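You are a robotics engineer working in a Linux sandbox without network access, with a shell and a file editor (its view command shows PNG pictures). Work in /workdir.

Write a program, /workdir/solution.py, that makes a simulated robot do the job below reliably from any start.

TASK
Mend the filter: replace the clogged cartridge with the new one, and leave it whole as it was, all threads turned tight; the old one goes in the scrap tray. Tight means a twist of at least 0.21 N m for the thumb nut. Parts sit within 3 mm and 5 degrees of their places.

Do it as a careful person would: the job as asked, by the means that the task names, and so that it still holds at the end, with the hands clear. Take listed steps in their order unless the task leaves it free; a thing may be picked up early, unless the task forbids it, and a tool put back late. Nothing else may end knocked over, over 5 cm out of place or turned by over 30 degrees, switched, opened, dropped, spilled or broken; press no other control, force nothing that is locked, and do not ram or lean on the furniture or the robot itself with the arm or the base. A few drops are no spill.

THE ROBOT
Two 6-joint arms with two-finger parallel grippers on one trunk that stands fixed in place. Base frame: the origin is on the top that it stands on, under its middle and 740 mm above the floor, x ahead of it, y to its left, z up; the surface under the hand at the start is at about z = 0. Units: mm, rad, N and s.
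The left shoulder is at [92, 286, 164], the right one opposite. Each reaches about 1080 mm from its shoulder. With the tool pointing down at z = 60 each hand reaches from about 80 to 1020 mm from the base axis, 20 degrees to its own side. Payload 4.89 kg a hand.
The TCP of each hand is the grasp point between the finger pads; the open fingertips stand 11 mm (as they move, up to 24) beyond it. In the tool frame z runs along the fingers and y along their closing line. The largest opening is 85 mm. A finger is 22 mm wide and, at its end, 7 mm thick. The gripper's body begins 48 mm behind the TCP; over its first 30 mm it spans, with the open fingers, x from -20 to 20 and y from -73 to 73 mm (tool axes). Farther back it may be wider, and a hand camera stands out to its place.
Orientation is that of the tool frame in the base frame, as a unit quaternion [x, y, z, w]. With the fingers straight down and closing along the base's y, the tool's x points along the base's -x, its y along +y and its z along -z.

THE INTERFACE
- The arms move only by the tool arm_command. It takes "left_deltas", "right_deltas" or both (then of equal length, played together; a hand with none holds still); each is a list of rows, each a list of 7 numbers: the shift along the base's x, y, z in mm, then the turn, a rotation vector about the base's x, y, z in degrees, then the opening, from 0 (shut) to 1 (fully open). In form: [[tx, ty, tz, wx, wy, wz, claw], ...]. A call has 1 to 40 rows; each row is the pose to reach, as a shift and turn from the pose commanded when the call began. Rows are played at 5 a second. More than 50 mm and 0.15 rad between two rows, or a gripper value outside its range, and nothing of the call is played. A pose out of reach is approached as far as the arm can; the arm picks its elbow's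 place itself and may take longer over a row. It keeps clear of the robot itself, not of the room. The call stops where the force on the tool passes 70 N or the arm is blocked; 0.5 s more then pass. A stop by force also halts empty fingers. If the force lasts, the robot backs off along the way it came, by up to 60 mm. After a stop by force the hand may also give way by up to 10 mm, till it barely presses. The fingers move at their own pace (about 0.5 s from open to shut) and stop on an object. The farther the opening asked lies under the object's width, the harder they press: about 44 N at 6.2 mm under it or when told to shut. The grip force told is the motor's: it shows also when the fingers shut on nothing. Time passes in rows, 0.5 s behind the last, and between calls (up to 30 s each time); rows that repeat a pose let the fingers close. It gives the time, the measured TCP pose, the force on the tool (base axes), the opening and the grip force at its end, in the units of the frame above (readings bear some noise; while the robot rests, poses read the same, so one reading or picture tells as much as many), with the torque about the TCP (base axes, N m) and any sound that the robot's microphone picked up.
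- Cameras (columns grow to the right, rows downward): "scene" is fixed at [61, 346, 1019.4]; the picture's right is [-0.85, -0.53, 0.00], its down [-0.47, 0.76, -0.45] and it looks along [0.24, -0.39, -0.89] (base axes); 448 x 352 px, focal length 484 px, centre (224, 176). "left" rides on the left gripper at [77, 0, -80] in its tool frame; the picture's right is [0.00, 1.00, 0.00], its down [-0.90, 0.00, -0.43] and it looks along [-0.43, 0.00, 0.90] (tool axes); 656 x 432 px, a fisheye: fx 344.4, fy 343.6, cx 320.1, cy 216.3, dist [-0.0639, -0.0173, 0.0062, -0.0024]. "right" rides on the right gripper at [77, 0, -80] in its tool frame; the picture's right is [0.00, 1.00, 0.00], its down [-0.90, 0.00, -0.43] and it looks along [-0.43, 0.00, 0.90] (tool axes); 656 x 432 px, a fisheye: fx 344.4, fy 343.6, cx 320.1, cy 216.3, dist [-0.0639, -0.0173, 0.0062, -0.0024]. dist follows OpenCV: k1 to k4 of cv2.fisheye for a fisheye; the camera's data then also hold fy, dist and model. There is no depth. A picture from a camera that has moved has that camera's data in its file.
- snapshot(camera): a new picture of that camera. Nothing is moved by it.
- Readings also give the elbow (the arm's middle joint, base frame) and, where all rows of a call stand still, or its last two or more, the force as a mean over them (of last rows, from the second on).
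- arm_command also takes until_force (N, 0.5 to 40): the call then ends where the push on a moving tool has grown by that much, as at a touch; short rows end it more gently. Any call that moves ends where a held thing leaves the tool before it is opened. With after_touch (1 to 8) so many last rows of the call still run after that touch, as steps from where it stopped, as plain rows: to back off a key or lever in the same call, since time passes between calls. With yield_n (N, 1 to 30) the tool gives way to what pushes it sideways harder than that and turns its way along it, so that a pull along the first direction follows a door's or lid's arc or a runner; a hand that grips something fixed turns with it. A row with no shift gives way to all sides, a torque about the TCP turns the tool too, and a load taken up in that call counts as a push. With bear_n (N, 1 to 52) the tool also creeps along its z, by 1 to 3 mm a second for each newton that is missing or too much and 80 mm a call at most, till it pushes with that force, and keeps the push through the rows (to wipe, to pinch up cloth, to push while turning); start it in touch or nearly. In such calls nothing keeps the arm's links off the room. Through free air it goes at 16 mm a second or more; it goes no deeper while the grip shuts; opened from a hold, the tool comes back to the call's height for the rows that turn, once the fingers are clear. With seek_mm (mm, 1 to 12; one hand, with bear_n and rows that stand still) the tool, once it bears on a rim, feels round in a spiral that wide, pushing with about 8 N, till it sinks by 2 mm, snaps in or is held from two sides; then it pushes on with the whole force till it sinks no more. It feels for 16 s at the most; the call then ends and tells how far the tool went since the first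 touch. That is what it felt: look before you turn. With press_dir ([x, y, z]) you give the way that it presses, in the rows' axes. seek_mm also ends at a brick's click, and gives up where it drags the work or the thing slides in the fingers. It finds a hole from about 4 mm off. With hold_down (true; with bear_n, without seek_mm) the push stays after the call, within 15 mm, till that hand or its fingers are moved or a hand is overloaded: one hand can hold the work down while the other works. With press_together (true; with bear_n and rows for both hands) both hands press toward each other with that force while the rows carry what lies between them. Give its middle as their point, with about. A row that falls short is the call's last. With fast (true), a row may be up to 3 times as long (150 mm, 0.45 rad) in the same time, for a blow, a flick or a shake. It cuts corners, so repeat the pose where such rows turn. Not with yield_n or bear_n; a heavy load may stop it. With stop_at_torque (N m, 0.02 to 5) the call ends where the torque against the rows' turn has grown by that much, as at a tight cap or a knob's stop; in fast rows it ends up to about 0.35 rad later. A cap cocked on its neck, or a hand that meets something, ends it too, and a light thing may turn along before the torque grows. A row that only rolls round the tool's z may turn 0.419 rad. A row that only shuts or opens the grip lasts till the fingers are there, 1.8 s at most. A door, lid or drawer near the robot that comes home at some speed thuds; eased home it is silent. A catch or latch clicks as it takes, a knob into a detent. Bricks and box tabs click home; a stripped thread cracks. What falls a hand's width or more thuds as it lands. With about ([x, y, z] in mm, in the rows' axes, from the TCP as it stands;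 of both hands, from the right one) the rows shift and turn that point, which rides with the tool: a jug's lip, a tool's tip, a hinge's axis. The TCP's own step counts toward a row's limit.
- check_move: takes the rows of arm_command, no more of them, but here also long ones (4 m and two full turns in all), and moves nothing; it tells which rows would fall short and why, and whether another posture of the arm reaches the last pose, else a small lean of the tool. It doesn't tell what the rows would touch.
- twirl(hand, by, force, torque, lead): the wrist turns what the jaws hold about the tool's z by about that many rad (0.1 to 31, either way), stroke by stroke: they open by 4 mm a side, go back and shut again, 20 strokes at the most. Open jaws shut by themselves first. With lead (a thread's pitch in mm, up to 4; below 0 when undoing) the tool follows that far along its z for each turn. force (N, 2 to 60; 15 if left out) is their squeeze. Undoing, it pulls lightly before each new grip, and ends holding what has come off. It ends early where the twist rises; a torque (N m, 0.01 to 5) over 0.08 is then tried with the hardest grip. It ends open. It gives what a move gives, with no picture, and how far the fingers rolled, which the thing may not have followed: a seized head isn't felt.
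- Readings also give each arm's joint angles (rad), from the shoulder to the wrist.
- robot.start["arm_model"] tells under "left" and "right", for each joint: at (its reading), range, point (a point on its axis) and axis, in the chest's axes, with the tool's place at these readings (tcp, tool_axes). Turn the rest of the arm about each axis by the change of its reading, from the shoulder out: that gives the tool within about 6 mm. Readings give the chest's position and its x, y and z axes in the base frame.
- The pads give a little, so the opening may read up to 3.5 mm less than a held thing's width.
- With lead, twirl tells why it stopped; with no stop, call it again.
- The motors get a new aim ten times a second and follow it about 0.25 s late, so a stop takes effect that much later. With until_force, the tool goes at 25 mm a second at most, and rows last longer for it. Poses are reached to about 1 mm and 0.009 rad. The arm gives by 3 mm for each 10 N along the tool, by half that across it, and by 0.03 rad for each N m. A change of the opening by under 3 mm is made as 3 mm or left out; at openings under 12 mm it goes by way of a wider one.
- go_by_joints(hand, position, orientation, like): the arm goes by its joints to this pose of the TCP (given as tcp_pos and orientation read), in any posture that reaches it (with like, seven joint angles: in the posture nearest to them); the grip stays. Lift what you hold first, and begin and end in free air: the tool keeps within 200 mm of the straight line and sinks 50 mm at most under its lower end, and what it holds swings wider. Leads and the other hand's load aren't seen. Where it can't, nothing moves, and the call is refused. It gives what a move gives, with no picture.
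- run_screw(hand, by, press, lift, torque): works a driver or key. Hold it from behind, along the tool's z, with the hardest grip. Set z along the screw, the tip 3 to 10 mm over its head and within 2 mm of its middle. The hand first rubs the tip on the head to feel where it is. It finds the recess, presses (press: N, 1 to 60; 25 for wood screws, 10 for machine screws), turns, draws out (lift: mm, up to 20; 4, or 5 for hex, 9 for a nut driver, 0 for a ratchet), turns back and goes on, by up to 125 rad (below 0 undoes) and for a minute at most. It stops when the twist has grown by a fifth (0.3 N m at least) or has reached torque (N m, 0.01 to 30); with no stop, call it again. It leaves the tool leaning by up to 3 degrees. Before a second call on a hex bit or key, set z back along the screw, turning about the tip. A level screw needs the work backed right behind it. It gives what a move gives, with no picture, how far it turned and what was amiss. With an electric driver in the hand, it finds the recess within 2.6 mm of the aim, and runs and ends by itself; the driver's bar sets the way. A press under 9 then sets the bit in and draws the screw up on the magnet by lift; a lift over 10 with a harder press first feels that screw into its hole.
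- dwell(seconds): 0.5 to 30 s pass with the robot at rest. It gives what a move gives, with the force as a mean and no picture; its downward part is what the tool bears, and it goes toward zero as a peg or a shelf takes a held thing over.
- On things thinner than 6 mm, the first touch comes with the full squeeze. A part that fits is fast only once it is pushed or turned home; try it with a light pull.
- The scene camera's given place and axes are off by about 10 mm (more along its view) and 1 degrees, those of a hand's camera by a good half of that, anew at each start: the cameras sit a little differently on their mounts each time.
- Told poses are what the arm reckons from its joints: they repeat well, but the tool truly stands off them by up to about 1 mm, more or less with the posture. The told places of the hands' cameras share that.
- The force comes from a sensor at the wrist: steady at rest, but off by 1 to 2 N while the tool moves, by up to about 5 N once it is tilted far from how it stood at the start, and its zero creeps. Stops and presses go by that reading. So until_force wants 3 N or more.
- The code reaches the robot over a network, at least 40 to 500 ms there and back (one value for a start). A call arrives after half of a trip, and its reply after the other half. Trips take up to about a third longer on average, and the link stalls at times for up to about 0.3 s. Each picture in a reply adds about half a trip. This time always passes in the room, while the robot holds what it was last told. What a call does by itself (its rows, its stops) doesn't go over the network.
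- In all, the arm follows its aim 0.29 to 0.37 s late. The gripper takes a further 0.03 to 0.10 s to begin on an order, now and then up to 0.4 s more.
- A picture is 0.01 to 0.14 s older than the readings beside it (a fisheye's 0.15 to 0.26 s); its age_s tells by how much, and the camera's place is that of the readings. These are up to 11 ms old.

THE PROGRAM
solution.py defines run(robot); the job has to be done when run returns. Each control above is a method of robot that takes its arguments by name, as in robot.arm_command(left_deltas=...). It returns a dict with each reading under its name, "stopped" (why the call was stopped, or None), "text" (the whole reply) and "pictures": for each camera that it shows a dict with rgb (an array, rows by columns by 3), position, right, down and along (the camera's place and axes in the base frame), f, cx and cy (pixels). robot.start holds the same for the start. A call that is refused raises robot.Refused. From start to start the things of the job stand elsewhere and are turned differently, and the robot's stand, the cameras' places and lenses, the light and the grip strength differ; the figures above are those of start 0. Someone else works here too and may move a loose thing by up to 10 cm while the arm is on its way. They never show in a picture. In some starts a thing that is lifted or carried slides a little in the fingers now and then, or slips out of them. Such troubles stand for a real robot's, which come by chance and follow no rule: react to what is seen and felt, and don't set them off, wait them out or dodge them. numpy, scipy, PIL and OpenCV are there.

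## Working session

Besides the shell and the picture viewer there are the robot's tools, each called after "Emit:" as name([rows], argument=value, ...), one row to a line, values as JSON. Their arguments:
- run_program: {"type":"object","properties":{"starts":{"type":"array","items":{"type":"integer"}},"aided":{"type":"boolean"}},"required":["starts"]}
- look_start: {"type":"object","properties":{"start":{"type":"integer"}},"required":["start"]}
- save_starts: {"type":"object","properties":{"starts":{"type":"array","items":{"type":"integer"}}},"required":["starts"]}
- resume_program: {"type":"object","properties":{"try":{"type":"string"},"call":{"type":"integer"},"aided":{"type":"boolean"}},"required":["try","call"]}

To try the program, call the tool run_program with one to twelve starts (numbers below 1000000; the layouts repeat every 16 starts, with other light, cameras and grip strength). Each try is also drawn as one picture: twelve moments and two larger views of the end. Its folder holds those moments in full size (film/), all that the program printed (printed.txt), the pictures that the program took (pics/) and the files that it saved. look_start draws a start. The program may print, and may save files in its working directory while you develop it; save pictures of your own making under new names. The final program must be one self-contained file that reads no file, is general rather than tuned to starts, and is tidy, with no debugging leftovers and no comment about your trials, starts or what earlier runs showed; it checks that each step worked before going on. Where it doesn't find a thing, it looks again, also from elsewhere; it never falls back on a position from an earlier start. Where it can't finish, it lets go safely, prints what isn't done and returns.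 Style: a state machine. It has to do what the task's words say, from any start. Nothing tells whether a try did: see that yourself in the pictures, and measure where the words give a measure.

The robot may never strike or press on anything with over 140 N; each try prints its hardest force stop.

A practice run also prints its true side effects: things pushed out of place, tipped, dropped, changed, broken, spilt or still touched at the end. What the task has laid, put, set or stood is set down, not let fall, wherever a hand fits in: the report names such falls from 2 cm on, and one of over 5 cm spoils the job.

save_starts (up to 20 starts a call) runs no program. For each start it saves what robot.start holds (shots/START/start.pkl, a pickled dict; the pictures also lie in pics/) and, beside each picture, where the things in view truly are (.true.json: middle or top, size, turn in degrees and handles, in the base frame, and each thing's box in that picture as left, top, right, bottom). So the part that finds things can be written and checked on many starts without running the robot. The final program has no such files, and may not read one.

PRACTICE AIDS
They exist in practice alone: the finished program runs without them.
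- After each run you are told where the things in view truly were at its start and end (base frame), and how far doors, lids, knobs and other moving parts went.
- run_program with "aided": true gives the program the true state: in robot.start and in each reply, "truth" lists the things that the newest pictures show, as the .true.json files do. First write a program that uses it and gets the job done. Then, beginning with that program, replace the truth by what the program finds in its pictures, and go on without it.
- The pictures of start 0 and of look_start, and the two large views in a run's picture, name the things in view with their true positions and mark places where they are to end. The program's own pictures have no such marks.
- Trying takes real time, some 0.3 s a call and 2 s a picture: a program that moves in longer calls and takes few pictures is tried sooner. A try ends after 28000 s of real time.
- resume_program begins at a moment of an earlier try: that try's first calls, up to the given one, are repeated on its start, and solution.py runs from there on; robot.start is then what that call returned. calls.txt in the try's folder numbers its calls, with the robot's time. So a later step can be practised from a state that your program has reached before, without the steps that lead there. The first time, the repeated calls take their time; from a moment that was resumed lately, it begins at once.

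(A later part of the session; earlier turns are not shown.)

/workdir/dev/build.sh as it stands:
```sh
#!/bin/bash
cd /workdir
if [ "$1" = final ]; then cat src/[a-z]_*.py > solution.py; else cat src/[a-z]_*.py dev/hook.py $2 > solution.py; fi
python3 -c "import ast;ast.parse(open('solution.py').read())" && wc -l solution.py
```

```bash
cd /workdir; sed -n 290,560p src/g_job.py; cat dev/hook.py
```

```text
            thing.seat = whole.place + whole.axes @ thing.seat
        for thing in self.parts:
            thing.move_to(thing.seat, thing.turn if thing.kind.round else heading(whole.axes))
        self.views += near
        for view in self.views:
            self.table.carve(view)
        self.table.find_edges()
        self.table.explain(self.frame)
        return State.TAKE_STOCK

    def take_stock(self):
        """Find the new cartridge and the tray before anything is taken apart."""
        for thing in (self.new, self.tray):
            self.lookouts = None
            if not self.spot(thing, self.views):
                self.hunt(thing)
            self.table.explain(thing.cloud())
        self.table.fence(self.idle_hand.base, 235)
        self.started, self.lookouts, self.troubles = True, None, []
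        return State.LOCATE

    def locate(self):
        """Measure the step's thing from just above, and choose what to do with it."""
        thing = self.thing
        grasp = self.planner().grasp(thing)
        if not grasp:
            return State.DRAG if thing.tip else State.MAKE_ROOM
        thing.hold, thing.turn = grasp
        before = thing.place, thing.turn
        self.go(self.hand.unwound(thing.grasp_pose()).raised(HOVER))
        view = self.look()
        seen = measure(view, thing.kind, thing.place, thing.turn)
        if not seen:
            thing.barred += (self.hand.aim,)
            return State.SEARCH
        thing.note(seen)
        if apart(thing.place, before[0]) > 6 or abs(thing.turn - before[1]) > 5:
            return State.LOCATE
        self.lookouts = None
        if self.goal in (Goal.SEAT, Goal.TIGHT) and self.on_stud(thing):
            down = thing.place[2] < thing.seat[2] + 2.5
            return State.TIGHTEN if down and self.goal is Goal.TIGHT else State.SCREW
        return State.NEXT_STEP if self.arrived(view, seen) else State.GRIP

    def search(self):
        self.hunt(self.thing)
        return State.LOCATE

    def drag(self):
        """The thing has fallen where it can't be held: press on it and pull it into the open."""
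        hand, drag = self.hand, self.planner().drag(self.thing)
        if not drag:
            return State.MAKE_ROOM
        start, end = drag
        self.go(start.raised(12))
        if not hand.feel_down(start.place[2] - 10):
            raise Trouble(f"the {self.thing.name} isn't under the fingers")
        hand.bear(hand.aim.way_to(end.at(hand.aim.place[2]), 8, 1), bear_n=10, press_dir=[0, 0, -1])
        self.lookouts = None
        return State.SEARCH

    def make_room(self):
        """No hold is to be had: first set aside what stands next to the thing, else look at it afresh."""
        thing = self.thing
        if self.goal is Goal.TRAY and self.in_tray(thing.place, 20):
            return State.NEXT_STEP
        loose = [other for other in self.others(thing) if other.place[2] < 10 and other is not self.tray
                 and not other.in_the_way and apart(other.cloud(), thing.place).min() < 80]
        thing.barred = ()
        if not loose:
            return State.SEARCH
        nearest = min(loose, key=lambda other: apart(other.cloud(), thing.place).min())
        nearest.in_the_way = True
        self.steps.insert(0, (nearest, Goal.TABLE))
        return State.LOCATE

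    def grip(self):
        """Come down round the thing, see that it is still there, and shut the fingers."""
        thing, hand = self.thing, self.hand
        if self.on_stud(thing):
            thing.place = thing.seat * [1, 1, 0] + thing.place[2] * UP
        self.go(hand.unwound(thing.grasp_pose()))
        seen = fit([self.look()], thing.kind, thing.place, spin(z=thing.turn), (4, 4, 0, 0, 0, 0))
        if seen.quality < (0.2 if thing.tip else 0.28) or apart(seen.place, thing.place) > 3.5:
            thing.barred += (hand.aim,)
            return State.LOCATE
        if self.on_stud(thing):
            return State.UNSCREW
        self.pinch()
        self.holding = True
        return State.CARRY

    def unscrew(self):
        """Turn the nut up its stud, stroke by stroke, till a light pull finds it free."""
        nut, hand = self.thing, self.hand
        middle, z = hand.swing(nut.seat), hand.aim.place[2]
        for _ in range(10):
            self.wind_back(z, middle - hand.ROLL)
            unloaded = hand.read("contact_force")[2]
            self.pinch()
            z = min(z + STROKE_LEAD, nut.seat[2] + THREAD + NUT.grip + 0.5)
            turned = hand.aim.at(z + 0.5).but(yaw=middle + hand.ROLL)
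            hand.move(turned, turned.at(z + 2.5), turn=hand.QUICK_ROLL, rest=2)
            if hand.read("contact_force")[2] - unloaded > -2.7:
                self.holding = True
                self.check_grip()
                return State.CARRY
        raise Trouble(f"the {nut.name} doesn't come off")

    def carry(self):
        """Take the held thing to above its goal, and see that both are as expected."""
        thing, goal, planner = self.thing, self.goal, self.planner()
        self.landing = landing = None
        self.lift_clear()
        self.check_grip()
        if thing.tip and not self.regrip:
            goal, righted = Goal.TABLE, thing.righted()
            landing = self.parking(righted)
            if landing:
                thing.tip, thing.hold, self.regrip = righted.tip, righted.hold, True
        elif goal is Goal.TRAY and not self.regrip:
            landing = planner.landing(thing, self.tray.place + 4 * UP, thing.turn)
        elif goal is not Goal.TABLE and not self.regrip:
            start = thing.seat + (THREAD * UP if thing.kind is NUT else 0)
            landing = planner.landing(thing, start, thing.turn if thing.kind.round else heading(self.filter.axes))
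        if not landing:
            goal, landing = Goal.TABLE, self.parking(thing)
        if not landing:
            raise Trouble(f"there is no room to put the {thing.name}")
        self.landing = place, turn = landing
        self.cross(self.hand.unwound(thing.hold.pose(place, turn)))
        view = self.look()
        if not self.gauge_hold(view) and goal is not Goal.TABLE:
            self.regrip = True
            return State.CARRY
        self.past_load(view)
        if goal is Goal.TABLE:
            if abs(thing.hold.pitch) < 45 and view.bare(thing.footprint(place, turn)) < 0.8:
                self.table.block(thing.footprint(place, turn))
                return State.CARRY
        elif goal is Goal.TRAY:
            seen = fit([view], TRAY, self.tray.place, spin(z=self.tray.turn), (6, 6, 0, 0, 0, 3))
            if seen.quality < 0.2 or seen.tinted < 0.4:
                self.hunt(self.tray)
                return State.CARRY
            self.tray.note(seen)
            self.landing = self.tray.place + 4 * UP, turn
        return State.PUT_DOWN

    def put_down(self):
        """Lower the thing till it touches, and let go only if it has come all the way down."""
        thing, hand, (place, turn) = self.thing, self.hand, self.landing
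        pose = hand.unwound(thing.hold.pose(place, turn)).but(gap=0)
        hand.move(pose.at(hand.aim.place[2]))
        fitting = place[2] > 10
        for last_try in (False, True):
            touched = hand.feel_down(pose.place[2] - (8 if fitting else 20))
            self.check_grip()
            gauged = self.gauge_hold(self.look())
            short = self.foot()[2] - place[2]
            if fitting and thing.kind is NUT and short < -4:
                thing.tip = 180.0                       # only upside down does it slide over the thread
                break
            if touched and (short < (3 if fitting else 6) or not (gauged or fitting)):
                thing.move_to(place, turn)
                thing.tip *= thing.tip > 45             # from less it settles on its foot
                thing.fell = False
                self.let_go()
                return State.LOCATE
            if last_try or not (fitting and touched):
                break
            hand.bear([hand.aim] * 3, bear_n=8, seek_mm=4)      # feel round for the hole
        if fitting:
            self.regrip = True
        else:
            self.table.block(thing.footprint(place, turn))
        return State.CARRY

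    def screw(self):
        """Run the nut down its stud till the twist rises."""
        nut, hand = self.thing, self.hand
        middle, lowest = hand.swing(nut.seat), nut.seat[2] + NUT.grip
        z = max(nut.place[2] + NUT.grip, lowest)
        self.go(Pose(nut.seat, hand.aim.yaw, gap=NUT.gap).at(z))
        for _ in range(12):
            self.wind_back(z, middle + hand.ROLL)
            self.pinch()
            z = max(z - STROKE_LEAD, lowest)
            if hand.move(hand.aim.at(max(z - 1, lowest)).but(yaw=middle - hand.ROLL), turn=10, stop_at_torque=0.12):
                break
        else:
            return State.UNSCREW
        if z > lowest + 2.5:
            return State.UNSCREW
        self.let_go()
        nut.place = nut.seat
        return State.LOCATE if self.goal is Goal.TIGHT else State.NEXT_STEP

    def tighten(self):
        """Turn the nut on in small steps till the wrist reads the twist."""
        nut, hand = self.thing, self.hand
        z = nut.seat[2] + NUT.grip
        self.go(Pose(nut.seat, hand.aim.yaw, gap=NUT.gap).at(z))
        self.wind_back(z, hand.swing(nut.seat) + 90)
        unloaded = np.mean(list(hand.twists([hand.aim] * 4)))
        self.pinch()
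        latest = deque([0.0] * 3, maxlen=3)
        for twist in hand.twists(hand.aim.way_to(hand.aim.but(yaw=hand.aim.yaw - 150), 1, 3)):
            latest.append(twist - unloaded)
            if np.mean(latest) > TIGHT:
                break
        self.let_go()
        return State.NEXT_STEP if np.mean(latest) > TIGHT else State.SCREW

    def next_step(self):
        self.lift_clear()
        if len(self.steps) == 1:
            return State.INSPECT
        self.steps.pop(0)
        self.troubles, self.states = [], 0
        return State.LOCATE

    def inspect(self):
        """See the filter whole, and leave the hand well above it."""
        over = Pose(self.filter.place).at(300)
        whole = fit([self.look_from(over)], FILTER, self.filter.place, self.filter.axes, (3, 3, 0, 0, 0, 3))
        self.hand.rise(400)
        good = whole.sure and apart(whole.place, self.filter.place) < 3
        print("The filter is mended." if good else "All steps are done, but the filter doesn't look whole.")
        return State.DONE

    def recover(self):
        """After a trouble: carry on with what is still held, else let go, draw back and look again."""
        self.lookouts = None
        if self.holding and self.hand.grips(self.thing.hold):
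            if self.landing and self.landing[0][2] < 1:     # try another spot on the table
                self.table.block(self.thing.footprint(*self.landing))
            return State.CARRY
        lost = self.holding
        self.thing.fell |= lost
        self.thing.barred += (self.hand.aim,) * (not lost)
        self.let_go()
        self.lift_clear()
        if not self.started:
            return State.TAKE_STOCK if len(self.frame) else State.SURVEY
        return State.SEARCH if lost else State.LOCATE

    def give_up(self):
        """Set down what is held, draw back, and tell what is left."""
        set_down = (self.cross_to_free_spot, lambda: self.hand.feel_down(fingertip(0))) if self.holding else ()
        for wind_up in (*set_down, self.let_go, self.lift_clear):
            try:
                wind_up()
            except (Trouble, self.refused) as trouble:
                print(f"While drawing back: {trouble}.")
        stuck = f"no headway with the {self.thing.name}"
        print(f"Stopped: {stuck if self.states > MOST_STATES else self.troubles[-1]}.")
        for left in dict.fromkeys(f"Not done: the {thing.name} isn't {goal.value}." for thing, goal in self.steps):
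            print(left)
        return State.DONE

    def cross_to_free_spot(self):
        landing = self.parking(self.thing)
        if landing:
            self.cross(self.hand.unwound(self.thing.hold.pose(*landing)))


def run(robot):
    Job(robot).run()


# ======================================================================== DEV HOOKS
import pickle, time as _time, builtins, traceback
np.set_printoptions(suppress=True, precision=1, linewidth=200)
_LOG = open('log.txt', 'w'); _META = []; _S = dict(calls=0, state='', job=None, truth=[])
def log(*a): builtins.print(*a, file=_LOG, flush=True)
_KEY = {NUT: 'nut', YOKE: 'yoke', BELL: 'bell', SCREEN: 'screen', CAP: 'cap', NEW: 'new cart', CLOGGED: 'clogged', TRAY: 'tray'}
def _true(kind, near):
    if kind.tip: kind = _S['job'].thing.upright
    t = [t for t in _S['truth'] if _KEY.get(kind, '?') in t['name'] and 'centre' in t]
    if not t: return ''
    t = min(t, key=lambda t: np.linalg.norm(np.array(t['centre']) - near))
    return f"TRUE {t['centre'][:2]} z{t['foot_top_z'][0]} tilt {t['tilt']} yaw {t['yaw']}"
class _Robot:
    def __init__(self, robot): self.r, self.start, self.Refused = robot, robot.start, robot.Refused
    def __getattr__(self, name):
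        def call(**kw):
            _S['calls'] += 1
            try: r = getattr(self.r, name)(**kw)
            except self.Refused as e: log('   REFUSED', name, e); raise
            if r.get('truth'): _S['truth'] = r['truth']
            if name == 'check_move':
                if 'every row' not in r['text']: log('   check:', r['text'][:160].replace('\n', ' | '))
            elif name != 'snapshot':
                t = ' | '.join(l for l in r['text'].split('\n') if not l.startswith(('left_', 'right_', 'chest', 't:', 'left joints', 'right joints')))
                if r['stopped'] or 'reach' in t or 'heard' in t or 'sound' in t or 'seek_mm' in kw or _S['state'] in ('unscrew', 'tighten', 'screw'):
                    log('   call', _S['calls'], 't', r['t'], 'tcp', r['left_tcp_pos'], 'open', r['left_opening'], 'F', r['left_contact_force'], 'Mz', r['left_moment'][2], t[:200], _true(_S['job'].thing.upright, np.array(r['left_tcp_pos'])))
            return r
        return call
def _wrap_state(name):
    f = getattr(Job, name)
    def g(self):
        _S['state'] = name; t0 = _time.process_time()
        log(f"{name.upper()} {self.thing.name}/{self.goal.name} t={self.hand.reply['t']} call={_S['calls']} aim={self.hand.aim.place} yaw={self.hand.aim.yaw:.0f} pitch={self.hand.aim.pitch:.0f} place={self.thing.place} tip={self.thing.tip} turn={self.thing.turn:.0f}")
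        try: r = f(self)
        except Trouble as e: log('   TROUBLE', e); builtins.print('T', self.thing.name, self.goal.name, name, 'SLIP' if 'left the' in str(e) else str(e)[:50], self.hand.tcp.round()); raise
        if name == 'carry': log('   landing', self.landing, 'regrip', self.regrip, '->', r.name)
        if name == 'take_stock': log('   new', self.new.place, 'tray', self.tray.place, round(self.tray.turn))
        if name == 'gauge': log('   filter', self.filter.place, round(heading(self.filter.axes), 2), round(self.filter.quality, 2), self.camera.mount); pickle.dump((self.camera.mount, self.filter.place, self.filter.axes), open('gauge.pkl', 'wb'))
        if (name, r.name) in (('make_room', 'LOCATE'), ('drag', 'SEARCH')) or (name, r.name) in (('carry', 'CARRY'), ('put_down', 'CARRY'), ('grip', 'LOCATE'), ('screw', 'UNSCREW'), ('tighten', 'SCREW')): builtins.print('..', self.thing.name, name, '->', r.name)
        return r
    setattr(Job, name, g)
for _s in State:
    if _s is not State.DONE: _wrap_state(_s.name.lower())
_look = Job.look
def _look2(self):
    v = _look(self)
    _META.append(dict(call=_S['calls'], truth=_S['truth'], pos=self.hand.tcp, quat=self.hand.read('orientation'), opening=float(self.hand.read('opening')), state=_S['state'], thing=self.thing.name, goal=self.goal.name, place=self.thing.place, turn=self.thing.turn, aim=(self.hand.aim.yaw, self.hand.aim.pitch), tip=self.thing.tip, hold=self.thing.hold and (self.thing.hold.angle, self.thing.hold.pitch, self.thing.hold.offset), holding=self.holding, lens={k: v.picture[k] for k in v.picture if k != 'rgb'}))
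    pickle.dump(_META, open('meta.pkl', 'wb'))
    return v
Job.look = _look2
_fit = fit
def fit(views, kind, place, axes, slack, *a, **k):
    s = _fit(views, kind, place, axes, slack, *a, **k)
    if _S['state'] not in ('survey', 'gauge', 'take_stock') and k.get('reaches') != (5, 3, 2, 2):
        log(f"   fit#{_S['calls']} {_KEY.get(kind, kind.tip)} {s.place} h {heading(s.axes):.0f} d={s.place - place} lean {lean(s.axes):.1f} q {s.quality:.2f} tint {s.tinted:.2f}", _true(kind, s.place))
    return s
_bare = View.bare
def _bare2(self, p):
    b = _bare(self, p); log(f'   bare {b:.2f}'); return b
View.bare = _bare2
_spot = Job.spot
def _spot2(self, thing, views):
    r = _spot(self, thing, views); log(f"   spot#{_S['calls']}", thing.name, r, thing.place, 'tip', thing.tip, 'turn', round(thing.turn), _true(thing.kind, thing.place if thing.place is not None else np.zeros(3))); return r
Job.spot = _spot2
def print(*a):
    if not str(a[0]).startswith('Not done'): builtins.print(*a)
def run(robot):
    job = _S['job'] = Job(_Robot(robot))
    try: job.run()
    except Exception: log(traceback.format_exc()); raise
    log('END t', job.hand.reply['t'], 'calls', _S['calls'], 'cpu', round(_time.process_time()))
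```

```bash
cd /workdir; dev/build.sh dev
```

```text
1540 solution.py
```

Emit:
run_program(starts=[132,133,134,135,136,137,138,139,140,141,142,143], aided=true)

```text
start 132: the program ran to its end; ended at 1137 s after 449 calls; force stops 0; side effects: none; picture: runs/035_start132/film.png
truly, at the start (base frame, mm): new cartridge middle [240.0, -146.0, 40.0], turned 129.0 degrees; blue filter bell middle [310.0, 95.0, 98.0], turned -90.0 degrees; yellow yoke middle [310.0, 95.0, 179.0], turned -90.0 degrees; thumb nut middle [310.0, 157.0, 191.0], turned -90.0 degrees; thumb nut middle [310.0, 33.0, 191.0], turned -90.0 degrees; scrap tray top [418.0, -125.0, 4.0], turned -100.0 degrees; filter leaflet middle [594.0, 199.0, 133.0], turned -100.0 degrees; scrap tray middle [418.0, -125.0, 15.0], turned -100.0 degrees; green bottle middle [335.0, -370.0, 64.0], turned -87.0 degrees
truly, at the end (base frame, mm): blue filter bell middle [310.0, 96.0, 98.0], turned 150.0 degrees; yellow yoke middle [311.0, 95.0, 178.0], turned -90.0 degrees; thumb nut middle [310.0, 157.0, 191.0], turned -126.0 degrees; thumb nut middle [310.0, 33.0, 191.0], turned -137.0 degrees; clogged cartridge middle [416.0, -124.0, 44.0], turned -90.0 degrees; scrap tray top [418.0, -125.0, 4.0], turned -100.0 degrees; red bottle middle [330.0, -460.0, 64.0], turned -84.0 degrees; green bottle middle [335.0, -370.0, 64.0], turned -87.0 degrees; blue bottle middle [235.0, -460.0, 64.0], turned -94.0 degrees; yellow bottle middle [240.0, -370.0, 64.0], turned -99.0 degrees; bottle leaflet middle [579.0, -705.0, 133.0], turned -90.0 degrees; filter leaflet middle [594.0, 199.0, 133.0], turned -100.0 degrees
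The filter is mended.

start 133: the program ran to its end; ended at 1080 s after 460 calls; force stops 0; side effects: none; picture: runs/035_start133/film.png
truly, at the start (base frame, mm): new cartridge middle [187.0, 52.0, 40.0], turned -84.0 degrees; blue filter bell middle [310.0, 95.0, 98.0], turned -90.0 degrees; yellow yoke middle [310.0, 95.0, 179.0], turned -90.0 degrees; thumb nut middle [310.0, 157.0, 191.0], turned -90.0 degrees; thumb nut middle [310.0, 33.0, 191.0], turned -90.0 degrees; scrap tray top [286.0, -71.0, 4.0], turned -95.0 degrees; filter leaflet middle [538.0, 202.0, 133.0], turned -104.0 degrees
truly, at the end (base frame, mm): blue filter bell middle [311.0, 96.0, 98.0], turned 150.0 degrees; yellow yoke middle [311.0, 95.0, 179.0], turned -90.0 degrees; thumb nut middle [310.0, 157.0, 191.0], turned -124.0 degrees; thumb nut middle [310.0, 33.0, 191.0], turned -138.0 degrees; clogged cartridge middle [284.0, -70.0, 44.0], turned -90.0 degrees; scrap tray top [286.0, -71.0, 4.0], turned -95.0 degrees; red bottle middle [330.0, -460.0, 64.0], turned -84.0 degrees; green bottle middle [335.0, -370.0, 64.0], turned -87.0 degrees; filter leaflet middle [538.0, 202.0, 133.0], turned -104.0 degrees; blue bottle middle [235.0, -460.0, 64.0], turned -94.0 degrees; yellow bottle middle [240.0, -370.0, 64.0], turned -99.0 degrees; scrap tray middle [286.0, -71.0, 15.0], turned -95.0 degrees; bottle leaflet middle [579.0, -705.0, 133.0], turned -90.0 degrees
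T left thumb nut TABLE carry SLIP [310. 157. 240.]
The filter is mended.

start 134: the program ran to its end; ended at 956 s after 444 calls; force stops 0; side effects: none; picture: runs/035_start134/film.png
truly, at the start (base frame, mm): new cartridge middle [426.0, -29.0, 40.0], turned -171.0 degrees; blue filter bell middle [310.0, 95.0, 98.0], turned -90.0 degrees; yellow yoke middle [310.0, 95.0, 179.0], turned -90.0 degrees; thumb nut middle [310.0, 157.0, 191.0], turned -90.0 degrees; thumb nut middle [310.0, 33.0, 191.0], turned -90.0 degrees; scrap tray top [343.0, -162.0, 4.0], turned -54.0 degrees; filter leaflet middle [606.0, 172.0, 133.0], turned -93.0 degrees
truly, at the end (base frame, mm): blue filter bell middle [310.0, 94.0, 98.0], turned -88.0 degrees; yellow yoke middle [311.0, 94.0, 178.0], turned -90.0 degrees; thumb nut middle [310.0, 157.0, 191.0], turned -126.0 degrees; thumb nut middle [310.0, 33.0, 191.0], turned -142.0 degrees; clogged cartridge middle [343.0, -161.0, 44.0], turned -90.0 degrees; scrap tray top [343.0, -162.0, 4.0], turned -54.0 degrees; red bottle middle [330.0, -460.0, 64.0], turned -84.0 degrees; green bottle middle [335.0, -370.0, 64.0], turned -87.0 degrees; blue bottle middle [235.0, -460.0, 64.0], turned -94.0 degrees; yellow bottle middle [240.0, -370.0, 64.0], turned -99.0 degrees; bottle leaflet middle [579.0, -705.0, 133.0], turned -90.0 degrees; filter leaflet middle [606.0, 172.0, 133.0], turned -93.0 degrees
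The filter is mended.

start 135: the program ran to its end; ended at 970 s after 446 calls; force stops 0; side effects: none; picture: runs/035_start135/film.png
truly, at the start (base frame, mm): new cartridge middle [202.0, -41.0, 40.0], turned 13.0 degrees; blue filter bell middle [310.0, 95.0, 98.0], turned -90.0 degrees; yellow yoke middle [310.0, 95.0, 179.0], turned -90.0 degrees; thumb nut middle [310.0, 157.0, 191.0], turned -90.0 degrees; thumb nut middle [310.0, 33.0, 191.0], turned -90.0 degrees; scrap tray top [347.0, -148.0, 4.0], turned -94.0 degrees; filter leaflet middle [549.0, -71.0, 133.0], turned -89.0 degrees; scrap tray middle [347.0, -148.0, 15.0], turned -94.0 degrees; green bottle middle [335.0, -370.0, 64.0], turned -87.0 degrees
truly, at the end (base frame, mm): blue filter bell middle [311.0, 95.0, 98.0], turned 150.0 degrees; yellow yoke middle [311.0, 96.0, 179.0], turned -90.0 degrees; thumb nut middle [310.0, 157.0, 191.0], turned -126.0 degrees; thumb nut middle [310.0, 33.0, 191.0], turned 178.0 degrees; clogged cartridge middle [346.0, -147.0, 44.0], turned -90.0 degrees; scrap tray top [347.0, -148.0, 4.0], turned -94.0 degrees; red bottle middle [330.0, -460.0, 64.0], turned -84.0 degrees; green bottle middle [335.0, -370.0, 64.0], turned -87.0 degrees; blue bottle middle [235.0, -460.0, 64.0], turned -94.0 degrees; yellow bottle middle [240.0, -370.0, 64.0], turned -99.0 degrees; filter leaflet middle [549.0, -71.0, 133.0], turned -89.0 degrees; bottle leaflet middle [579.0, -705.0, 133.0], turned -90.0 degrees
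The filter is mended.

start 136: the program ran to its end; ended at 1065 s after 464 calls; force stops 0; side effects: none; picture: runs/035_start136/film.png
truly, at the start (base frame, mm): new cartridge middle [252.0, -48.0, 40.0], turned -117.0 degrees; blue filter bell middle [310.0, 95.0, 98.0], turned -90.0 degrees; yellow yoke middle [310.0, 95.0, 179.0], turned -90.0 degrees; thumb nut middle [310.0, 157.0, 191.0], turned -90.0 degrees; thumb nut middle [310.0, 33.0, 191.0], turned -90.0 degrees; scrap tray top [389.0, -220.0, 4.0], turned -98.0 degrees; filter leaflet middle [561.0, 119.0, 133.0], turned -100.0 degrees; scrap tray middle [389.0, -220.0, 15.0], turned -98.0 degrees; green bottle middle [335.0, -370.0, 64.0], turned -87.0 degrees
truly, at the end (base frame, mm): blue filter bell middle [310.0, 95.0, 98.0], turned 125.0 degrees; yellow yoke middle [311.0, 94.0, 178.0], turned -90.0 degrees; thumb nut middle [310.0, 157.0, 191.0], turned -128.0 degrees; thumb nut middle [310.0, 33.0, 191.0], turned -105.0 degrees; clogged cartridge middle [388.0, -219.0, 44.0], turned -90.0 degrees; scrap tray top [389.0, -220.0, 4.0], turned -98.0 degrees; red bottle middle [330.0, -460.0, 64.0], turned -84.0 degrees; green bottle middle [335.0, -370.0, 64.0], turned -87.0 degrees; filter leaflet middle [561.0, 119.0, 133.0], turned -100.0 degrees; blue bottle middle [235.0, -460.0, 64.0], turned -94.0 degrees; yellow bottle middle [240.0, -370.0, 64.0], turned -99.0 degrees; bottle leaflet middle [579.0, -705.0, 133.0], turned -90.0 degrees
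T bell SEAT carry SLIP [ 257. -161.  268.]
The filter is mended.

start 137: the program ran to its end; ended at 1038 s after 505 calls; force stops 0; side effects: none; picture: runs/035_start137/film.png
truly, at the start (base frame, mm): new cartridge middle [296.0, -117.0, 40.0], turned -44.0 degrees; blue filter bell middle [310.0, 95.0, 98.0], turned -90.0 degrees; yellow yoke middle [310.0, 95.0, 179.0], turned -90.0 degrees; thumb nut middle [310.0, 157.0, 191.0], turned -90.0 degrees; thumb nut middle [310.0, 33.0, 191.0], turned -90.0 degrees; scrap tray top [440.0, -222.0, 4.0], turned -92.0 degrees; filter leaflet middle [548.0, 156.0, 133.0], turned -93.0 degrees; scrap tray middle [440.0, -222.0, 15.0], turned -92.0 degrees; green bottle middle [335.0, -370.0, 64.0], turned -87.0 degrees
truly, at the end (base frame, mm): blue filter bell middle [310.0, 95.0, 98.0], turned -60.0 degrees; yellow yoke middle [310.0, 96.0, 178.0], turned -90.0 degrees; thumb nut middle [310.0, 157.0, 191.0], turned -126.0 degrees; thumb nut middle [310.0, 33.0, 191.0], turned -15.0 degrees; clogged cartridge middle [438.0, -223.0, 44.0], turned -91.0 degrees; scrap tray top [440.0, -222.0, 4.0], turned -92.0 degrees; red bottle middle [330.0, -460.0, 64.0], turned -84.0 degrees; green bottle middle [335.0, -370.0, 64.0], turned -87.0 degrees; filter leaflet middle [548.0, 156.0, 133.0], turned -93.0 degrees; blue bottle middle [235.0, -460.0, 64.0], turned -94.0 degrees; yellow bottle middle [240.0, -370.0, 64.0], turned -99.0 degrees; bottle leaflet middle [579.0, -705.0, 133.0], turned -90.0 degrees
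T screen TABLE carry SLIP [310.  95. 348.]
The filter is mended.

start 138: the program ran to its end; ended at 1008 s after 468 calls; force stops 0; side effects: none; picture: runs/035_start138/film.png
truly, at the start (base frame, mm): new cartridge middle [266.0, -73.0, 40.0], turned 44.0 degrees; blue filter bell middle [310.0, 95.0, 98.0], turned -90.0 degrees; yellow yoke middle [310.0, 95.0, 179.0], turned -90.0 degrees; thumb nut middle [310.0, 157.0, 191.0], turned -90.0 degrees; thumb nut middle [310.0, 33.0, 191.0], turned -90.0 degrees; scrap tray top [397.0, -223.0, 4.0], turned -62.0 degrees; filter leaflet middle [593.0, 0.0, 133.0], turned -89.0 degrees; scrap tray middle [397.0, -223.0, 15.0], turned -62.0 degrees; green bottle middle [335.0, -370.0, 64.0], turned -87.0 degrees
truly, at the end (base frame, mm): blue filter bell middle [311.0, 95.0, 98.0], turned 121.0 degrees; yellow yoke middle [311.0, 95.0, 179.0], turned -90.0 degrees; thumb nut middle [310.0, 157.0, 191.0], turned -126.0 degrees; thumb nut middle [310.0, 33.0, 191.0], turned -105.0 degrees; clogged cartridge middle [397.0, -223.0, 44.0], turned -90.0 degrees; scrap tray top [397.0, -223.0, 4.0], turned -62.0 degrees; red bottle middle [330.0, -460.0, 64.0], turned -84.0 degrees; green bottle middle [335.0, -370.0, 64.0], turned -87.0 degrees; blue bottle middle [235.0, -460.0, 64.0], turned -94.0 degrees; yellow bottle middle [240.0, -370.0, 64.0], turned -99.0 degrees; filter leaflet middle [593.0, 0.0, 133.0], turned -89.0 degrees; bottle leaflet middle [579.0, -705.0, 133.0], turned -90.0 degrees
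The filter is mended.

start 139: the program ran to its end; ended at 1100 s after 453 calls; force stops 0; side effects: none; picture: runs/035_start139/film.png
truly, at the start (base frame, mm): new cartridge middle [206.0, 250.0, 40.0], turned -80.0 degrees; blue filter bell middle [310.0, 95.0, 98.0], turned -90.0 degrees; yellow yoke middle [310.0, 95.0, 179.0], turned -90.0 degrees; thumb nut middle [310.0, 157.0, 191.0], turned -90.0 degrees; thumb nut middle [310.0, 33.0, 191.0], turned -90.0 degrees; scrap tray top [331.0, -115.0, 4.0], turned -77.0 degrees; filter leaflet middle [604.0, 167.0, 133.0], turned -98.0 degrees
truly, at the end (base frame, mm): blue filter bell middle [311.0, 96.0, 98.0], turned 151.0 degrees; yellow yoke middle [311.0, 96.0, 179.0], turned -90.0 degrees; thumb nut middle [310.0, 157.0, 191.0], turned -123.0 degrees; thumb nut middle [310.0, 33.0, 191.0], turned -140.0 degrees; clogged cartridge middle [330.0, -116.0, 44.0], turned -90.0 degrees; scrap tray top [331.0, -115.0, 4.0], turned -77.0 degrees; red bottle middle [330.0, -460.0, 64.0], turned -84.0 degrees; green bottle middle [335.0, -370.0, 64.0], turned -87.0 degrees; blue bottle middle [235.0, -460.0, 64.0], turned -94.0 degrees; yellow bottle middle [240.0, -370.0, 64.0], turned -99.0 degrees; bottle leaflet middle [579.0, -705.0, 133.0], turned -90.0 degrees; filter leaflet middle [604.0, 167.0, 133.0], turned -98.0 degrees; scrap tray middle [331.0, -115.0, 15.0], turned -77.0 degrees
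The filter is mended.

start 140: the program ran to its end; ended at 1189 s after 525 calls; force stops 0; side effects: none; picture: runs/035_start140/film.png
truly, at the start (base frame, mm): new cartridge middle [122.0, 5.0, 40.0], turned -131.0 degrees; blue filter bell middle [310.0, 95.0, 98.0], turned -90.0 degrees; yellow yoke middle [310.0, 95.0, 179.0], turned -90.0 degrees; thumb nut middle [310.0, 157.0, 191.0], turned -90.0 degrees; thumb nut middle [310.0, 33.0, 191.0], turned -90.0 degrees; scrap tray top [330.0, -140.0, 4.0], turned -165.0 degrees; filter leaflet middle [548.0, -34.0, 133.0], turned -83.0 degrees; scrap tray middle [330.0, -140.0, 15.0], turned -165.0 degrees; green bottle middle [335.0, -370.0, 64.0], turned -87.0 degrees
truly, at the end (base frame, mm): blue filter bell middle [310.0, 94.0, 98.0], turned -28.0 degrees; yellow yoke middle [311.0, 96.0, 179.0], turned -90.0 degrees; thumb nut middle [310.0, 157.0, 191.0], turned -124.0 degrees; thumb nut middle [310.0, 33.0, 191.0], turned -137.0 degrees; clogged cartridge middle [328.0, -140.0, 44.0], turned -90.0 degrees; scrap tray top [330.0, -140.0, 4.0], turned -165.0 degrees; red bottle middle [330.0, -460.0, 64.0], turned -84.0 degrees; green bottle middle [335.0, -370.0, 64.0], turned -87.0 degrees; blue bottle middle [235.0, -460.0, 64.0], turned -94.0 degrees; filter leaflet middle [548.0, -34.0, 133.0], turned -83.0 degrees; yellow bottle middle [240.0, -370.0, 64.0], turned -99.0 degrees; bottle leaflet middle [579.0, -705.0, 133.0], turned -90.0 degrees
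T bell SEAT carry SLIP [149. 100. 360.]
T bell SEAT grip the hand met something on its way to the bell [229.  -5.  47.]
T bell SEAT carry SLIP [137.  94. 367.]
The filter is mended.

start 141: the program ran to its end; ended at 263 s after 147 calls; force stops 0; side effects: none; picture: runs/035_start141/film.png
truly, at the start (base frame, mm): new cartridge middle [248.0, -81.0, 40.0], turned 156.0 degrees; blue filter bell middle [310.0, 95.0, 98.0], turned -90.0 degrees; yellow yoke middle [310.0, 95.0, 179.0], turned -90.0 degrees; thumb nut middle [310.0, 157.0, 191.0], turned -90.0 degrees; thumb nut middle [310.0, 33.0, 191.0], turned -90.0 degrees; scrap tray top [372.0, -180.0, 4.0], turned -109.0 degrees; filter leaflet middle [587.0, -17.0, 133.0], turned -83.0 degrees; green bottle middle [335.0, -370.0, 64.0], turned -87.0 degrees; scrap tray middle [372.0, -180.0, 15.0], turned -109.0 degrees
truly, at the end (base frame, mm): new cartridge middle [248.0, -81.0, 40.0], turned 156.0 degrees; blue filter bell middle [310.0, 95.0, 98.0], turned -90.0 degrees; yellow yoke middle [310.0, 95.0, 179.0], turned -90.0 degrees; thumb nut middle [310.0, 157.0, 191.0], turned -90.0 degrees; thumb nut middle [310.0, 33.0, 191.0], turned -90.0 degrees; scrap tray top [372.0, -180.0, 4.0], turned -109.0 degrees; filter leaflet middle [587.0, -17.0, 133.0], turned -83.0 degrees; red bottle middle [330.0, -460.0, 64.0], turned -84.0 degrees; green bottle middle [335.0, -370.0, 64.0], turned -87.0 degrees; blue bottle middle [235.0, -460.0, 64.0], turned -94.0 degrees; scrap tray middle [372.0, -180.0, 15.0], turned -109.0 degrees; yellow bottle middle [240.0, -370.0, 64.0], turned -99.0 degrees; bottle leaflet middle [579.0, -705.0, 133.0], turned -90.0 degrees
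T left thumb nut TABLE gauge the filter can't be made out from close by [314.  99. 270.]
T left thumb nut TABLE gauge the filter can't be made out from close by [315.  95. 270.]
T left thumb nut TABLE gauge the filter can't be made out from close by [310. 100. 270.]
T left thumb nut TABLE gauge the filter can't be made out from close by [314. 100. 270.]
T left thumb nut TABLE gauge the filter can't be made out from close by [315.  94. 270.]
T left thumb nut TABLE gauge the filter can't be made out from close by [309. 100. 270.]
T left thumb nut TABLE gauge the filter can't be made out from close by [314.  99. 269.]
Stopped: the filter can't be made out from close by.

start 142: the program ran to its end; ended at 1188 s after 486 calls; force stops 0; side effects: none; picture: runs/035_start142/film.png
truly, at the start (base frame, mm): new cartridge middle [177.0, 188.0, 40.0], turned 142.0 degrees; blue filter bell middle [310.0, 145.0, 98.0], turned -90.0 degrees; yellow yoke middle [310.0, 145.0, 179.0], turned -90.0 degrees; thumb nut middle [310.0, 207.0, 191.0], turned -90.0 degrees; thumb nut middle [310.0, 83.0, 191.0], turned -90.0 degrees; scrap tray top [384.0, -22.0, 4.0], turned -84.0 degrees; green bottle middle [335.0, -320.0, 64.0], turned -87.0 degrees; red bottle middle [330.0, -410.0, 64.0], turned -84.0 degrees; yellow bottle middle [240.0, -320.0, 64.0], turned -99.0 degrees; blue bottle middle [235.0, -410.0, 64.0], turned -94.0 degrees
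truly, at the end (base frame, mm): blue filter bell middle [311.0, 145.0, 98.0], turned 150.0 degrees; yellow yoke middle [311.0, 146.0, 179.0], turned -90.0 degrees; thumb nut middle [310.0, 207.0, 191.0], turned -124.0 degrees; thumb nut middle [310.0, 83.0, 191.0], turned -129.0 degrees; clogged cartridge middle [386.0, -23.0, 44.0], turned -75.0 degrees; scrap tray top [384.0, -22.0, 4.0], turned -84.0 degrees; red bottle middle [330.0, -410.0, 64.0], turned -84.0 degrees; green bottle middle [335.0, -320.0, 64.0], turned -87.0 degrees; bottle leaflet middle [579.0, -655.0, 133.0], turned -90.0 degrees; blue bottle middle [235.0, -410.0, 64.0], turned -94.0 degrees; filter leaflet middle [595.0, 111.0, 133.0], turned -92.0 degrees; scrap tray middle [384.0, -22.0, 15.0], turned -84.0 degrees; yellow bottle middle [240.0, -320.0, 64.0], turned -99.0 degrees
T end cap SEAT carry SLIP [491. 428. 220.]
T right thumb nut SEAT carry SLIP [153.  56. 117.]
The filter is mended.

start 143: the program ran to its end; ended at 1184 s after 626 calls; force stops 0; side effects: none; picture: runs/035_start143/film.png
truly, at the start (base frame, mm): new cartridge middle [393.0, -16.0, 40.0], turned -45.0 degrees; blue filter bell middle [310.0, 145.0, 98.0], turned -90.0 degrees; yellow yoke middle [310.0, 145.0, 179.0], turned -90.0 degrees; thumb nut middle [310.0, 207.0, 191.0], turned -90.0 degrees; thumb nut middle [310.0, 83.0, 191.0], turned -90.0 degrees; scrap tray top [244.0, -86.0, 4.0], turned -135.0 degrees; filter leaflet middle [584.0, 240.0, 133.0], turned -80.0 degrees; green bottle middle [335.0, -320.0, 64.0], turned -87.0 degrees; red bottle middle [330.0, -410.0, 64.0], turned -84.0 degrees
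truly, at the end (base frame, mm): blue filter bell middle [310.0, 145.0, 98.0], turned -92.0 degrees; yellow yoke middle [311.0, 144.0, 178.0], turned -90.0 degrees; thumb nut middle [310.0, 207.0, 191.0], turned -133.0 degrees; thumb nut middle [310.0, 83.0, 191.0], turned -144.0 degrees; clogged cartridge middle [244.0, -87.0, 44.0], turned -90.0 degrees; scrap tray top [244.0, -86.0, 4.0], turned -135.0 degrees; red bottle middle [330.0, -410.0, 64.0], turned -84.0 degrees; bottle leaflet middle [579.0, -655.0, 133.0], turned -90.0 degrees; green bottle middle [335.0, -320.0, 64.0], turned -87.0 degrees; blue bottle middle [235.0, -410.0, 64.0], turned -94.0 degrees; filter leaflet middle [584.0, 240.0, 133.0], turned -80.0 degrees; yellow bottle middle [240.0, -320.0, 64.0], turned -99.0 degrees
T yoke TABLE carry SLIP [310. 145. 240.]
T bell TABLE carry SLIP [310. 145. 292.]
.. bell grip -> LOCATE
.. bell grip -> LOCATE
.. bell grip -> LOCATE
.. bell grip -> LOCATE
.. bell grip -> LOCATE
T screen SEAT carry SLIP [160. 104. 254.]
The filter is mended.
```

```bash
cd /workdir; ls runs/035_start141 runs/035_start141/pics | head -40; head -30 runs/035_start141/log.txt; ls dev; grep -n "bell" runs/035_start143/log.txt | cut -c1-230 | head -50
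```

```text
runs/035_start141:
calls.txt
film
film.png
log.txt
meta.pkl
pics
printed.txt
solution.py

runs/035_start141/pics:
000_left.json
000_left.png
000_right.json
000_right.png
000_scene.json
000_scene.png
003_left.json
003_left.png
006_left.json
006_left.png
008_left.json
008_left.png
011_left.json
011_left.png
016_left.json
016_left.png
019_left.json
019_left.png
021_left.json
021_left.png
024_left.json
024_left.png
031_left.json
031_left.png
033_left.json
033_left.png
036_left.json
036_left.png
038_left.json
SURVEY left thumb nut/TABLE t=0.0 call=0 aim=[493.2 267.3 402.2] yaw=-0 pitch=0 place=None tip=0.0 turn=45
GAUGE left thumb nut/TABLE t=14.0 call=9 aim=[ 370. -130.  380.] yaw=0 pitch=0 place=None tip=0.0 turn=45
   TROUBLE the filter can't be made out from close by
RECOVER left thumb nut/TABLE t=31.7 call=19 aim=[313.8  99.7 270. ] yaw=103 pitch=0 place=None tip=0.0 turn=45
SURVEY left thumb nut/TABLE t=37.2 call=21 aim=[313.8  99.7 309.4] yaw=103 pitch=0 place=None tip=0.0 turn=45
GAUGE left thumb nut/TABLE t=53.6 call=30 aim=[ 370. -130.  380.] yaw=-50 pitch=0 place=None tip=0.0 turn=45
   TROUBLE the filter can't be made out from close by
RECOVER left thumb nut/TABLE t=70.7 call=40 aim=[314.8  94.8 270. ] yaw=102 pitch=0 place=None tip=0.0 turn=45
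SURVEY left thumb nut/TABLE t=76.0 call=42 aim=[314.8  94.8 309.4] yaw=102 pitch=0 place=None tip=0.0 turn=45
GAUGE left thumb nut/TABLE t=89.6 call=51 aim=[ 370. -130.  380.] yaw=50 pitch=0 place=None tip=0.0 turn=45
   TROUBLE the filter can't be made out from close by
RECOVER left thumb nut/TABLE t=106.5 call=61 aim=[309.8 100.2 270. ] yaw=102 pitch=0 place=None tip=0.0 turn=45
SURVEY left thumb nut/TABLE t=111.7 call=63 aim=[309.8 100.2 309.4] yaw=102 pitch=0 place=None tip=0.0 turn=45
GAUGE left thumb nut/TABLE t=126.7 call=72 aim=[ 370. -130.  380.] yaw=0 pitch=0 place=None tip=0.0 turn=45
   TROUBLE the filter can't be made out from close by
RECOVER left thumb nut/TABLE t=144.0 call=82 aim=[313.7 100.1 270. ] yaw=103 pitch=0 place=None tip=0.0 turn=45
SURVEY left thumb nut/TABLE t=149.2 call=84 aim=[313.7 100.1 309.4] yaw=103 pitch=0 place=None tip=0.0 turn=45
GAUGE left thumb nut/TABLE t=165.6 call=93 aim=[ 370. -130.  380.] yaw=-50 pitch=0 place=None tip=0.0 turn=45
   TROUBLE the filter can't be made out from close by
RECOVER left thumb nut/TABLE t=182.5 call=103 aim=[314.7  94.9 270. ] yaw=102 pitch=0 place=None tip=0.0 turn=45
SURVEY left thumb nut/TABLE t=188.0 call=105 aim=[314.7  94.9 309.4] yaw=102 pitch=0 place=None tip=0.0 turn=45
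GAUGE left thumb nut/TABLE t=201.6 call=114 aim=[ 370. -130.  380.] yaw=50 pitch=0 place=None tip=0.0 turn=45
   TROUBLE the filter can't be made out from close by
RECOVER left thumb nut/TABLE t=218.7 call=124 aim=[309.5  99.9 270. ] yaw=102 pitch=0 place=None tip=0.0 turn=45
SURVEY left thumb nut/TABLE t=224.1 call=126 aim=[309.5  99.9 309.4] yaw=102 pitch=0 place=None tip=0.0 turn=45
GAUGE left thumb nut/TABLE t=239.2 call=135 aim=[ 370. -130.  380.] yaw=0 pitch=0 place=None tip=0.0 turn=45
   TROUBLE the filter can't be made out from close by
GIVE_UP left thumb nut/TABLE t=257.0 call=145 aim=[313.8  99.8 270. ] yaw=103 pitch=0 place=None tip=0.0 turn=45
END t 262.6 calls 147 cpu 24
base.py
blob.py
blob0.py
blob1.py
blob10.py
blob15.py
blob5.py
blob9.py
build.sh
core.py
data.py
dims.py
e1.py
e10.py
e11.py
e2.py
e3.py
e4.py
e5.py
e6.py
e7.py
e8.py
e9.py
ed.py
exp.py
hook.py
inject.py
inject2.py
inject3.py
last.sh
lg.sh
mkresume.py
mont.py
mounts.pkl
rebuild.py
res0.pkl
res1.pkl
runs.py
slips.py
stats.py
sum.py
t1.py
t10.py
t11.py
t12.py
t13.py
t14.py
t15.py
t16.py
t17.py
t18.py
t19.py
t2.py
t20.py
t21.py
t22.py
t3.py
t4.py
t5.py
t6.py
t7.py
t8.py
t9.py
t9b.py
view.py
vis.py
117:LOCATE bell/TABLE t=307.9 call=126 aim=[ 368.  -168.   238.4] yaw=30 pitch=0 place=[310.2 144.7  24. ] tip=0.0 turn=45
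118:   fit#129 bell [310.2 144.8  24. ] h 60 d=[0.  0.1 0. ] lean 0.0 q 0.65 tint 0.79 TRUE [310.0, 145.0] z24.0 tilt 0 yaw -90.0
119:   fit#129 bell [309.9 144.9  24.7] h 60 d=[-0.3  0.1  0.7] lean 0.2 q 0.66 tint 0.79 TRUE [310.0, 145.0] z24.0 tilt 0 yaw -90.0
120:GRIP bell/TABLE t=311.2 call=129 aim=[310.2 144.7 248. ] yaw=60 pitch=0 place=[310.2 144.8  24. ] tip=0.0 turn=60
121:   fit#131 bell [310.1 144.5  24. ] h 60 d=[-0.1 -0.3  0. ] lean 0.0 q 0.46 tint 0.74 TRUE [310.0, 145.0] z24.0 tilt 0 yaw -90.0
122:CARRY bell/TABLE t=316.9 call=132 aim=[310.2 144.7 178. ] yaw=60 pitch=0 place=[310.2 144.8  24. ] tip=0.0 turn=60
125:RECOVER bell/TABLE t=318.9 call=133 aim=[310.5 144.8 291.7] yaw=60 pitch=-0 place=[310.2 144.8  24. ] tip=0.0 turn=60
126:SEARCH bell/TABLE t=320.2 call=134 aim=[310.5 144.8 291.7] yaw=60 pitch=-0 place=[310.2 144.8  24. ] tip=0.0 turn=60
127:   spot#137 bell True [303.2 149.6  24. ] tip 0.0 turn 60 TRUE [308.0, 147.0] z22.0 tilt 7 yaw -90.0
128:LOCATE bell/TABLE t=324.0 call=137 aim=[310.5 144.8 320. ] yaw=-27 pitch=0 place=[303.2 149.6  24. ] tip=0.0 turn=60
129:   fit#140 bell [305.6 151.2  24. ] h 60 d=[2.4 1.6 0. ] lean 0.0 q 0.32 tint 0.75 TRUE [308.0, 147.0] z22.0 tilt 7 yaw -90.0
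130:   fit#140 bell [307.2 150.5  24.3] h 60 d=[ 1.7 -0.7  0.3] lean 1.0 q 0.35 tint 0.75 TRUE [308.0, 147.0] z22.0 tilt 7 yaw -90.0
131:SEARCH bell/TABLE t=329.5 call=140 aim=[303.2 149.6 248. ] yaw=60 pitch=0 place=[303.2 149.6  24. ] tip=0.0 turn=60
132:   spot#143 bell False [303.2 149.6  24. ] tip 0.0 turn 60 TRUE [308.0, 147.0] z22.0 tilt 7 yaw -90.0
133:   spot#146 bell False [303.2 149.6  24. ] tip 0.0 turn 60 TRUE [308.0, 147.0] z22.0 tilt 7 yaw -90.0
134:   spot#149 bell True [787.8  27.4   0. ] tip 90 turn -11 TRUE [308.0, 147.0] z22.0 tilt 7 yaw -90.0
135:LOCATE bell/TABLE t=347.2 call=149 aim=[440.5 144.8 320. ] yaw=-19 pitch=0 place=[787.8  27.4   0. ] tip=90 turn=-11
136:DRAG bell/TABLE t=347.2 call=149 aim=[440.5 144.8 320. ] yaw=-19 pitch=0 place=[787.8  27.4   0. ] tip=90 turn=-11
137:MAKE_ROOM bell/TABLE t=347.2 call=149 aim=[440.5 144.8 320. ] yaw=-19 pitch=0 place=[787.8  27.4   0. ] tip=90 turn=-11
138:SEARCH bell/TABLE t=347.2 call=149 aim=[440.5 144.8 320. ] yaw=-19 pitch=0 place=[787.8  27.4   0. ] tip=90 turn=-11
139:   spot#152 bell True [304.5 148.4  24. ] tip 0.0 turn -11 TRUE [308.0, 147.0] z22.0 tilt 7 yaw -90.0
140:LOCATE bell/TABLE t=350.9 call=152 aim=[310.5 274.8 320. ] yaw=-3 pitch=0 place=[304.5 148.4  24. ] tip=0.0 turn=-11
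141:   fit#155 bell [303.9 148.8  24. ] h -56 d=[-0.6  0.4  0. ] lean 0.0 q 0.32 tint 0.79 TRUE [308.0, 147.0] z22.0 tilt 7 yaw -90.0
142:   fit#155 bell [305.1 149.   27.3] h -56 d=[1.2 0.3 3.3] lean 0.5 q 0.43 tint 0.81 TRUE [308.0, 147.0] z22.0 tilt 7 yaw -90.0
143:GRIP bell/TABLE t=355.8 call=155 aim=[304.5 148.4 248. ] yaw=-56 pitch=0 place=[305.1 149.   27.3] tip=0.0 turn=-56
144:   fit#158 bell [303.7 149.8  27.3] h -56 d=[-1.3  0.8  0. ] lean 0.0 q 0.25 tint 0.72 TRUE [308.0, 147.0] z22.0 tilt 7 yaw -90.0
145:LOCATE bell/TABLE t=360.8 call=158 aim=[305.1 149.  181.3] yaw=-56 pitch=0 place=[305.1 149.   27.3] tip=0.0 turn=-56
146:   fit#162 bell [303.6 148.6  27.3] h -116 d=[-1.4 -0.4  0. ] lean 0.0 q 0.32 tint 0.74 TRUE [308.0, 147.0] z22.0 tilt 7 yaw -90.0
147:   fit#162 bell [306.2 147.1  26.9] h -116 d=[ 2.6 -1.6 -0.5] lean 1.5 q 0.38 tint 0.75 TRUE [308.0, 147.0] z22.0 tilt 7 yaw -90.0
148:SEARCH bell/TABLE t=366.0 call=162 aim=[305.1 149.  251.3] yaw=-116 pitch=0 place=[305.1 149.   27.3] tip=0.0 turn=-116
149:   spot#165 bell True [306.  148.4  24. ] tip 0.0 turn -116 TRUE [308.0, 147.0] z22.0 tilt 7 yaw -90.0
150:LOCATE bell/TABLE t=370.4 call=165 aim=[305.1 149.  320. ] yaw=-26 pitch=0 place=[306.  148.4  24. ] tip=0.0 turn=-116
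151:   fit#168 bell [303.  149.9  24. ] h 124 d=[-3.   1.4  0. ] lean 0.0 q 0.28 tint 0.70 TRUE [308.0, 147.0] z22.0 tilt 7 yaw -90.0
152:   fit#168 bell [302.7 147.   26.3] h 124 d=[-0.2 -2.8  2.3] lean 1.3 q 0.41 tint 0.69 TRUE [308.0, 147.0] z22.0 tilt 7 yaw -90.0
153:GRIP bell/TABLE t=376.7 call=168 aim=[306.  148.4 248. ] yaw=124 pitch=0 place=[302.7 147.   26.3] tip=0.0 turn=-236
154:   fit#171 bell [304.3 147.9  26.3] h 124 d=[1.6 0.8 0. ] lean 0.0 q 0.18 tint 0.78 TRUE [308.0, 147.0] z22.0 tilt 7 yaw -90.0
155:LOCATE bell/TABLE t=381.7 call=171 aim=[302.7 147.  180.3] yaw=124 pitch=0 place=[302.7 147.   26.3] tip=0.0 turn=-236
156:   fit#175 bell [304.3 149.1  26.3] h 64 d=[1.6 2.1 0. ] lean 0.0 q 0.29 tint 0.75 TRUE [308.0, 147.0] z22.0 tilt 7 yaw -90.0
157:   fit#175 bell [305.1 148.6  25.8] h 64 d=[ 0.8 -0.6 -0.6] lean 0.9 q 0.33 tint 0.74 TRUE [308.0, 147.0] z22.0 tilt 7 yaw -90.0
158:SEARCH bell/TABLE t=386.8 call=175 aim=[302.7 147.  250.3] yaw=64 pitch=0 place=[302.7 147.   26.3] tip=0.0 turn=-296
159:   spot#178 bell True [303.  149.2  24. ] tip 0.0 turn -296 TRUE [308.0, 147.0] z22.0 tilt 7 yaw -90.0
160:LOCATE bell/TABLE t=391.2 call=178 aim=[302.7 147.  320. ] yaw=-27 pitch=0 place=[303.  149.2  24. ] tip=0.0 turn=-296
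161:   fit#181 bell [303.5 149.8  24. ] h 94 d=[0.5 0.6 0. ] lean 0.0 q 0.35 tint 0.69 TRUE [308.0, 147.0] z22.0 tilt 7 yaw -90.0
162:   fit#181 bell [304.3 149.8  27.1] h 94 d=[ 0.8 -0.   3.1] lean 0.6 q 0.43 tint 0.69 TRUE [308.0, 147.0] z22.0 tilt 7 yaw -90.0
163:GRIP bell/TABLE t=397.1 call=181 aim=[302.9 151.2 249.6] yaw=94 pitch=-10 place=[304.3 149.8  27.1] tip=0.0 turn=-266
164:   fit#184 bell [304.3 148.5  27.1] h 94 d=[-0.  -1.3  0. ] lean 0.0 q 0.26 tint 0.65 TRUE [308.0, 147.0] z22.0 tilt 7 yaw -90.0
165:LOCATE bell/TABLE t=402.1 call=184 aim=[304.2 151.8 182.6] yaw=94 pitch=-10 place=[304.3 149.8  27.1] tip=0.0 turn=-266
166:   fit#188 bell [304.3 148.2  27.1] h 94 d=[ 0.  -1.6  0. ] lean 0.0 q 0.35 tint 0.68 TRUE [308.0, 147.0] z22.0 tilt 7 yaw -90.0
167:   fit#188 bell [305.2 148.   27.6] h 94 d=[ 0.9 -0.2  0.5] lean 0.4 q 0.35 tint 0.68 TRUE [308.0, 147.0] z22.0 tilt 7 yaw -90.0
168:SEARCH bell/TABLE t=406.2 call=188 aim=[304.4 147.8 252.6] yaw=94 pitch=10 place=[304.3 149.8  27.1] tip=0.0 turn=-266
```

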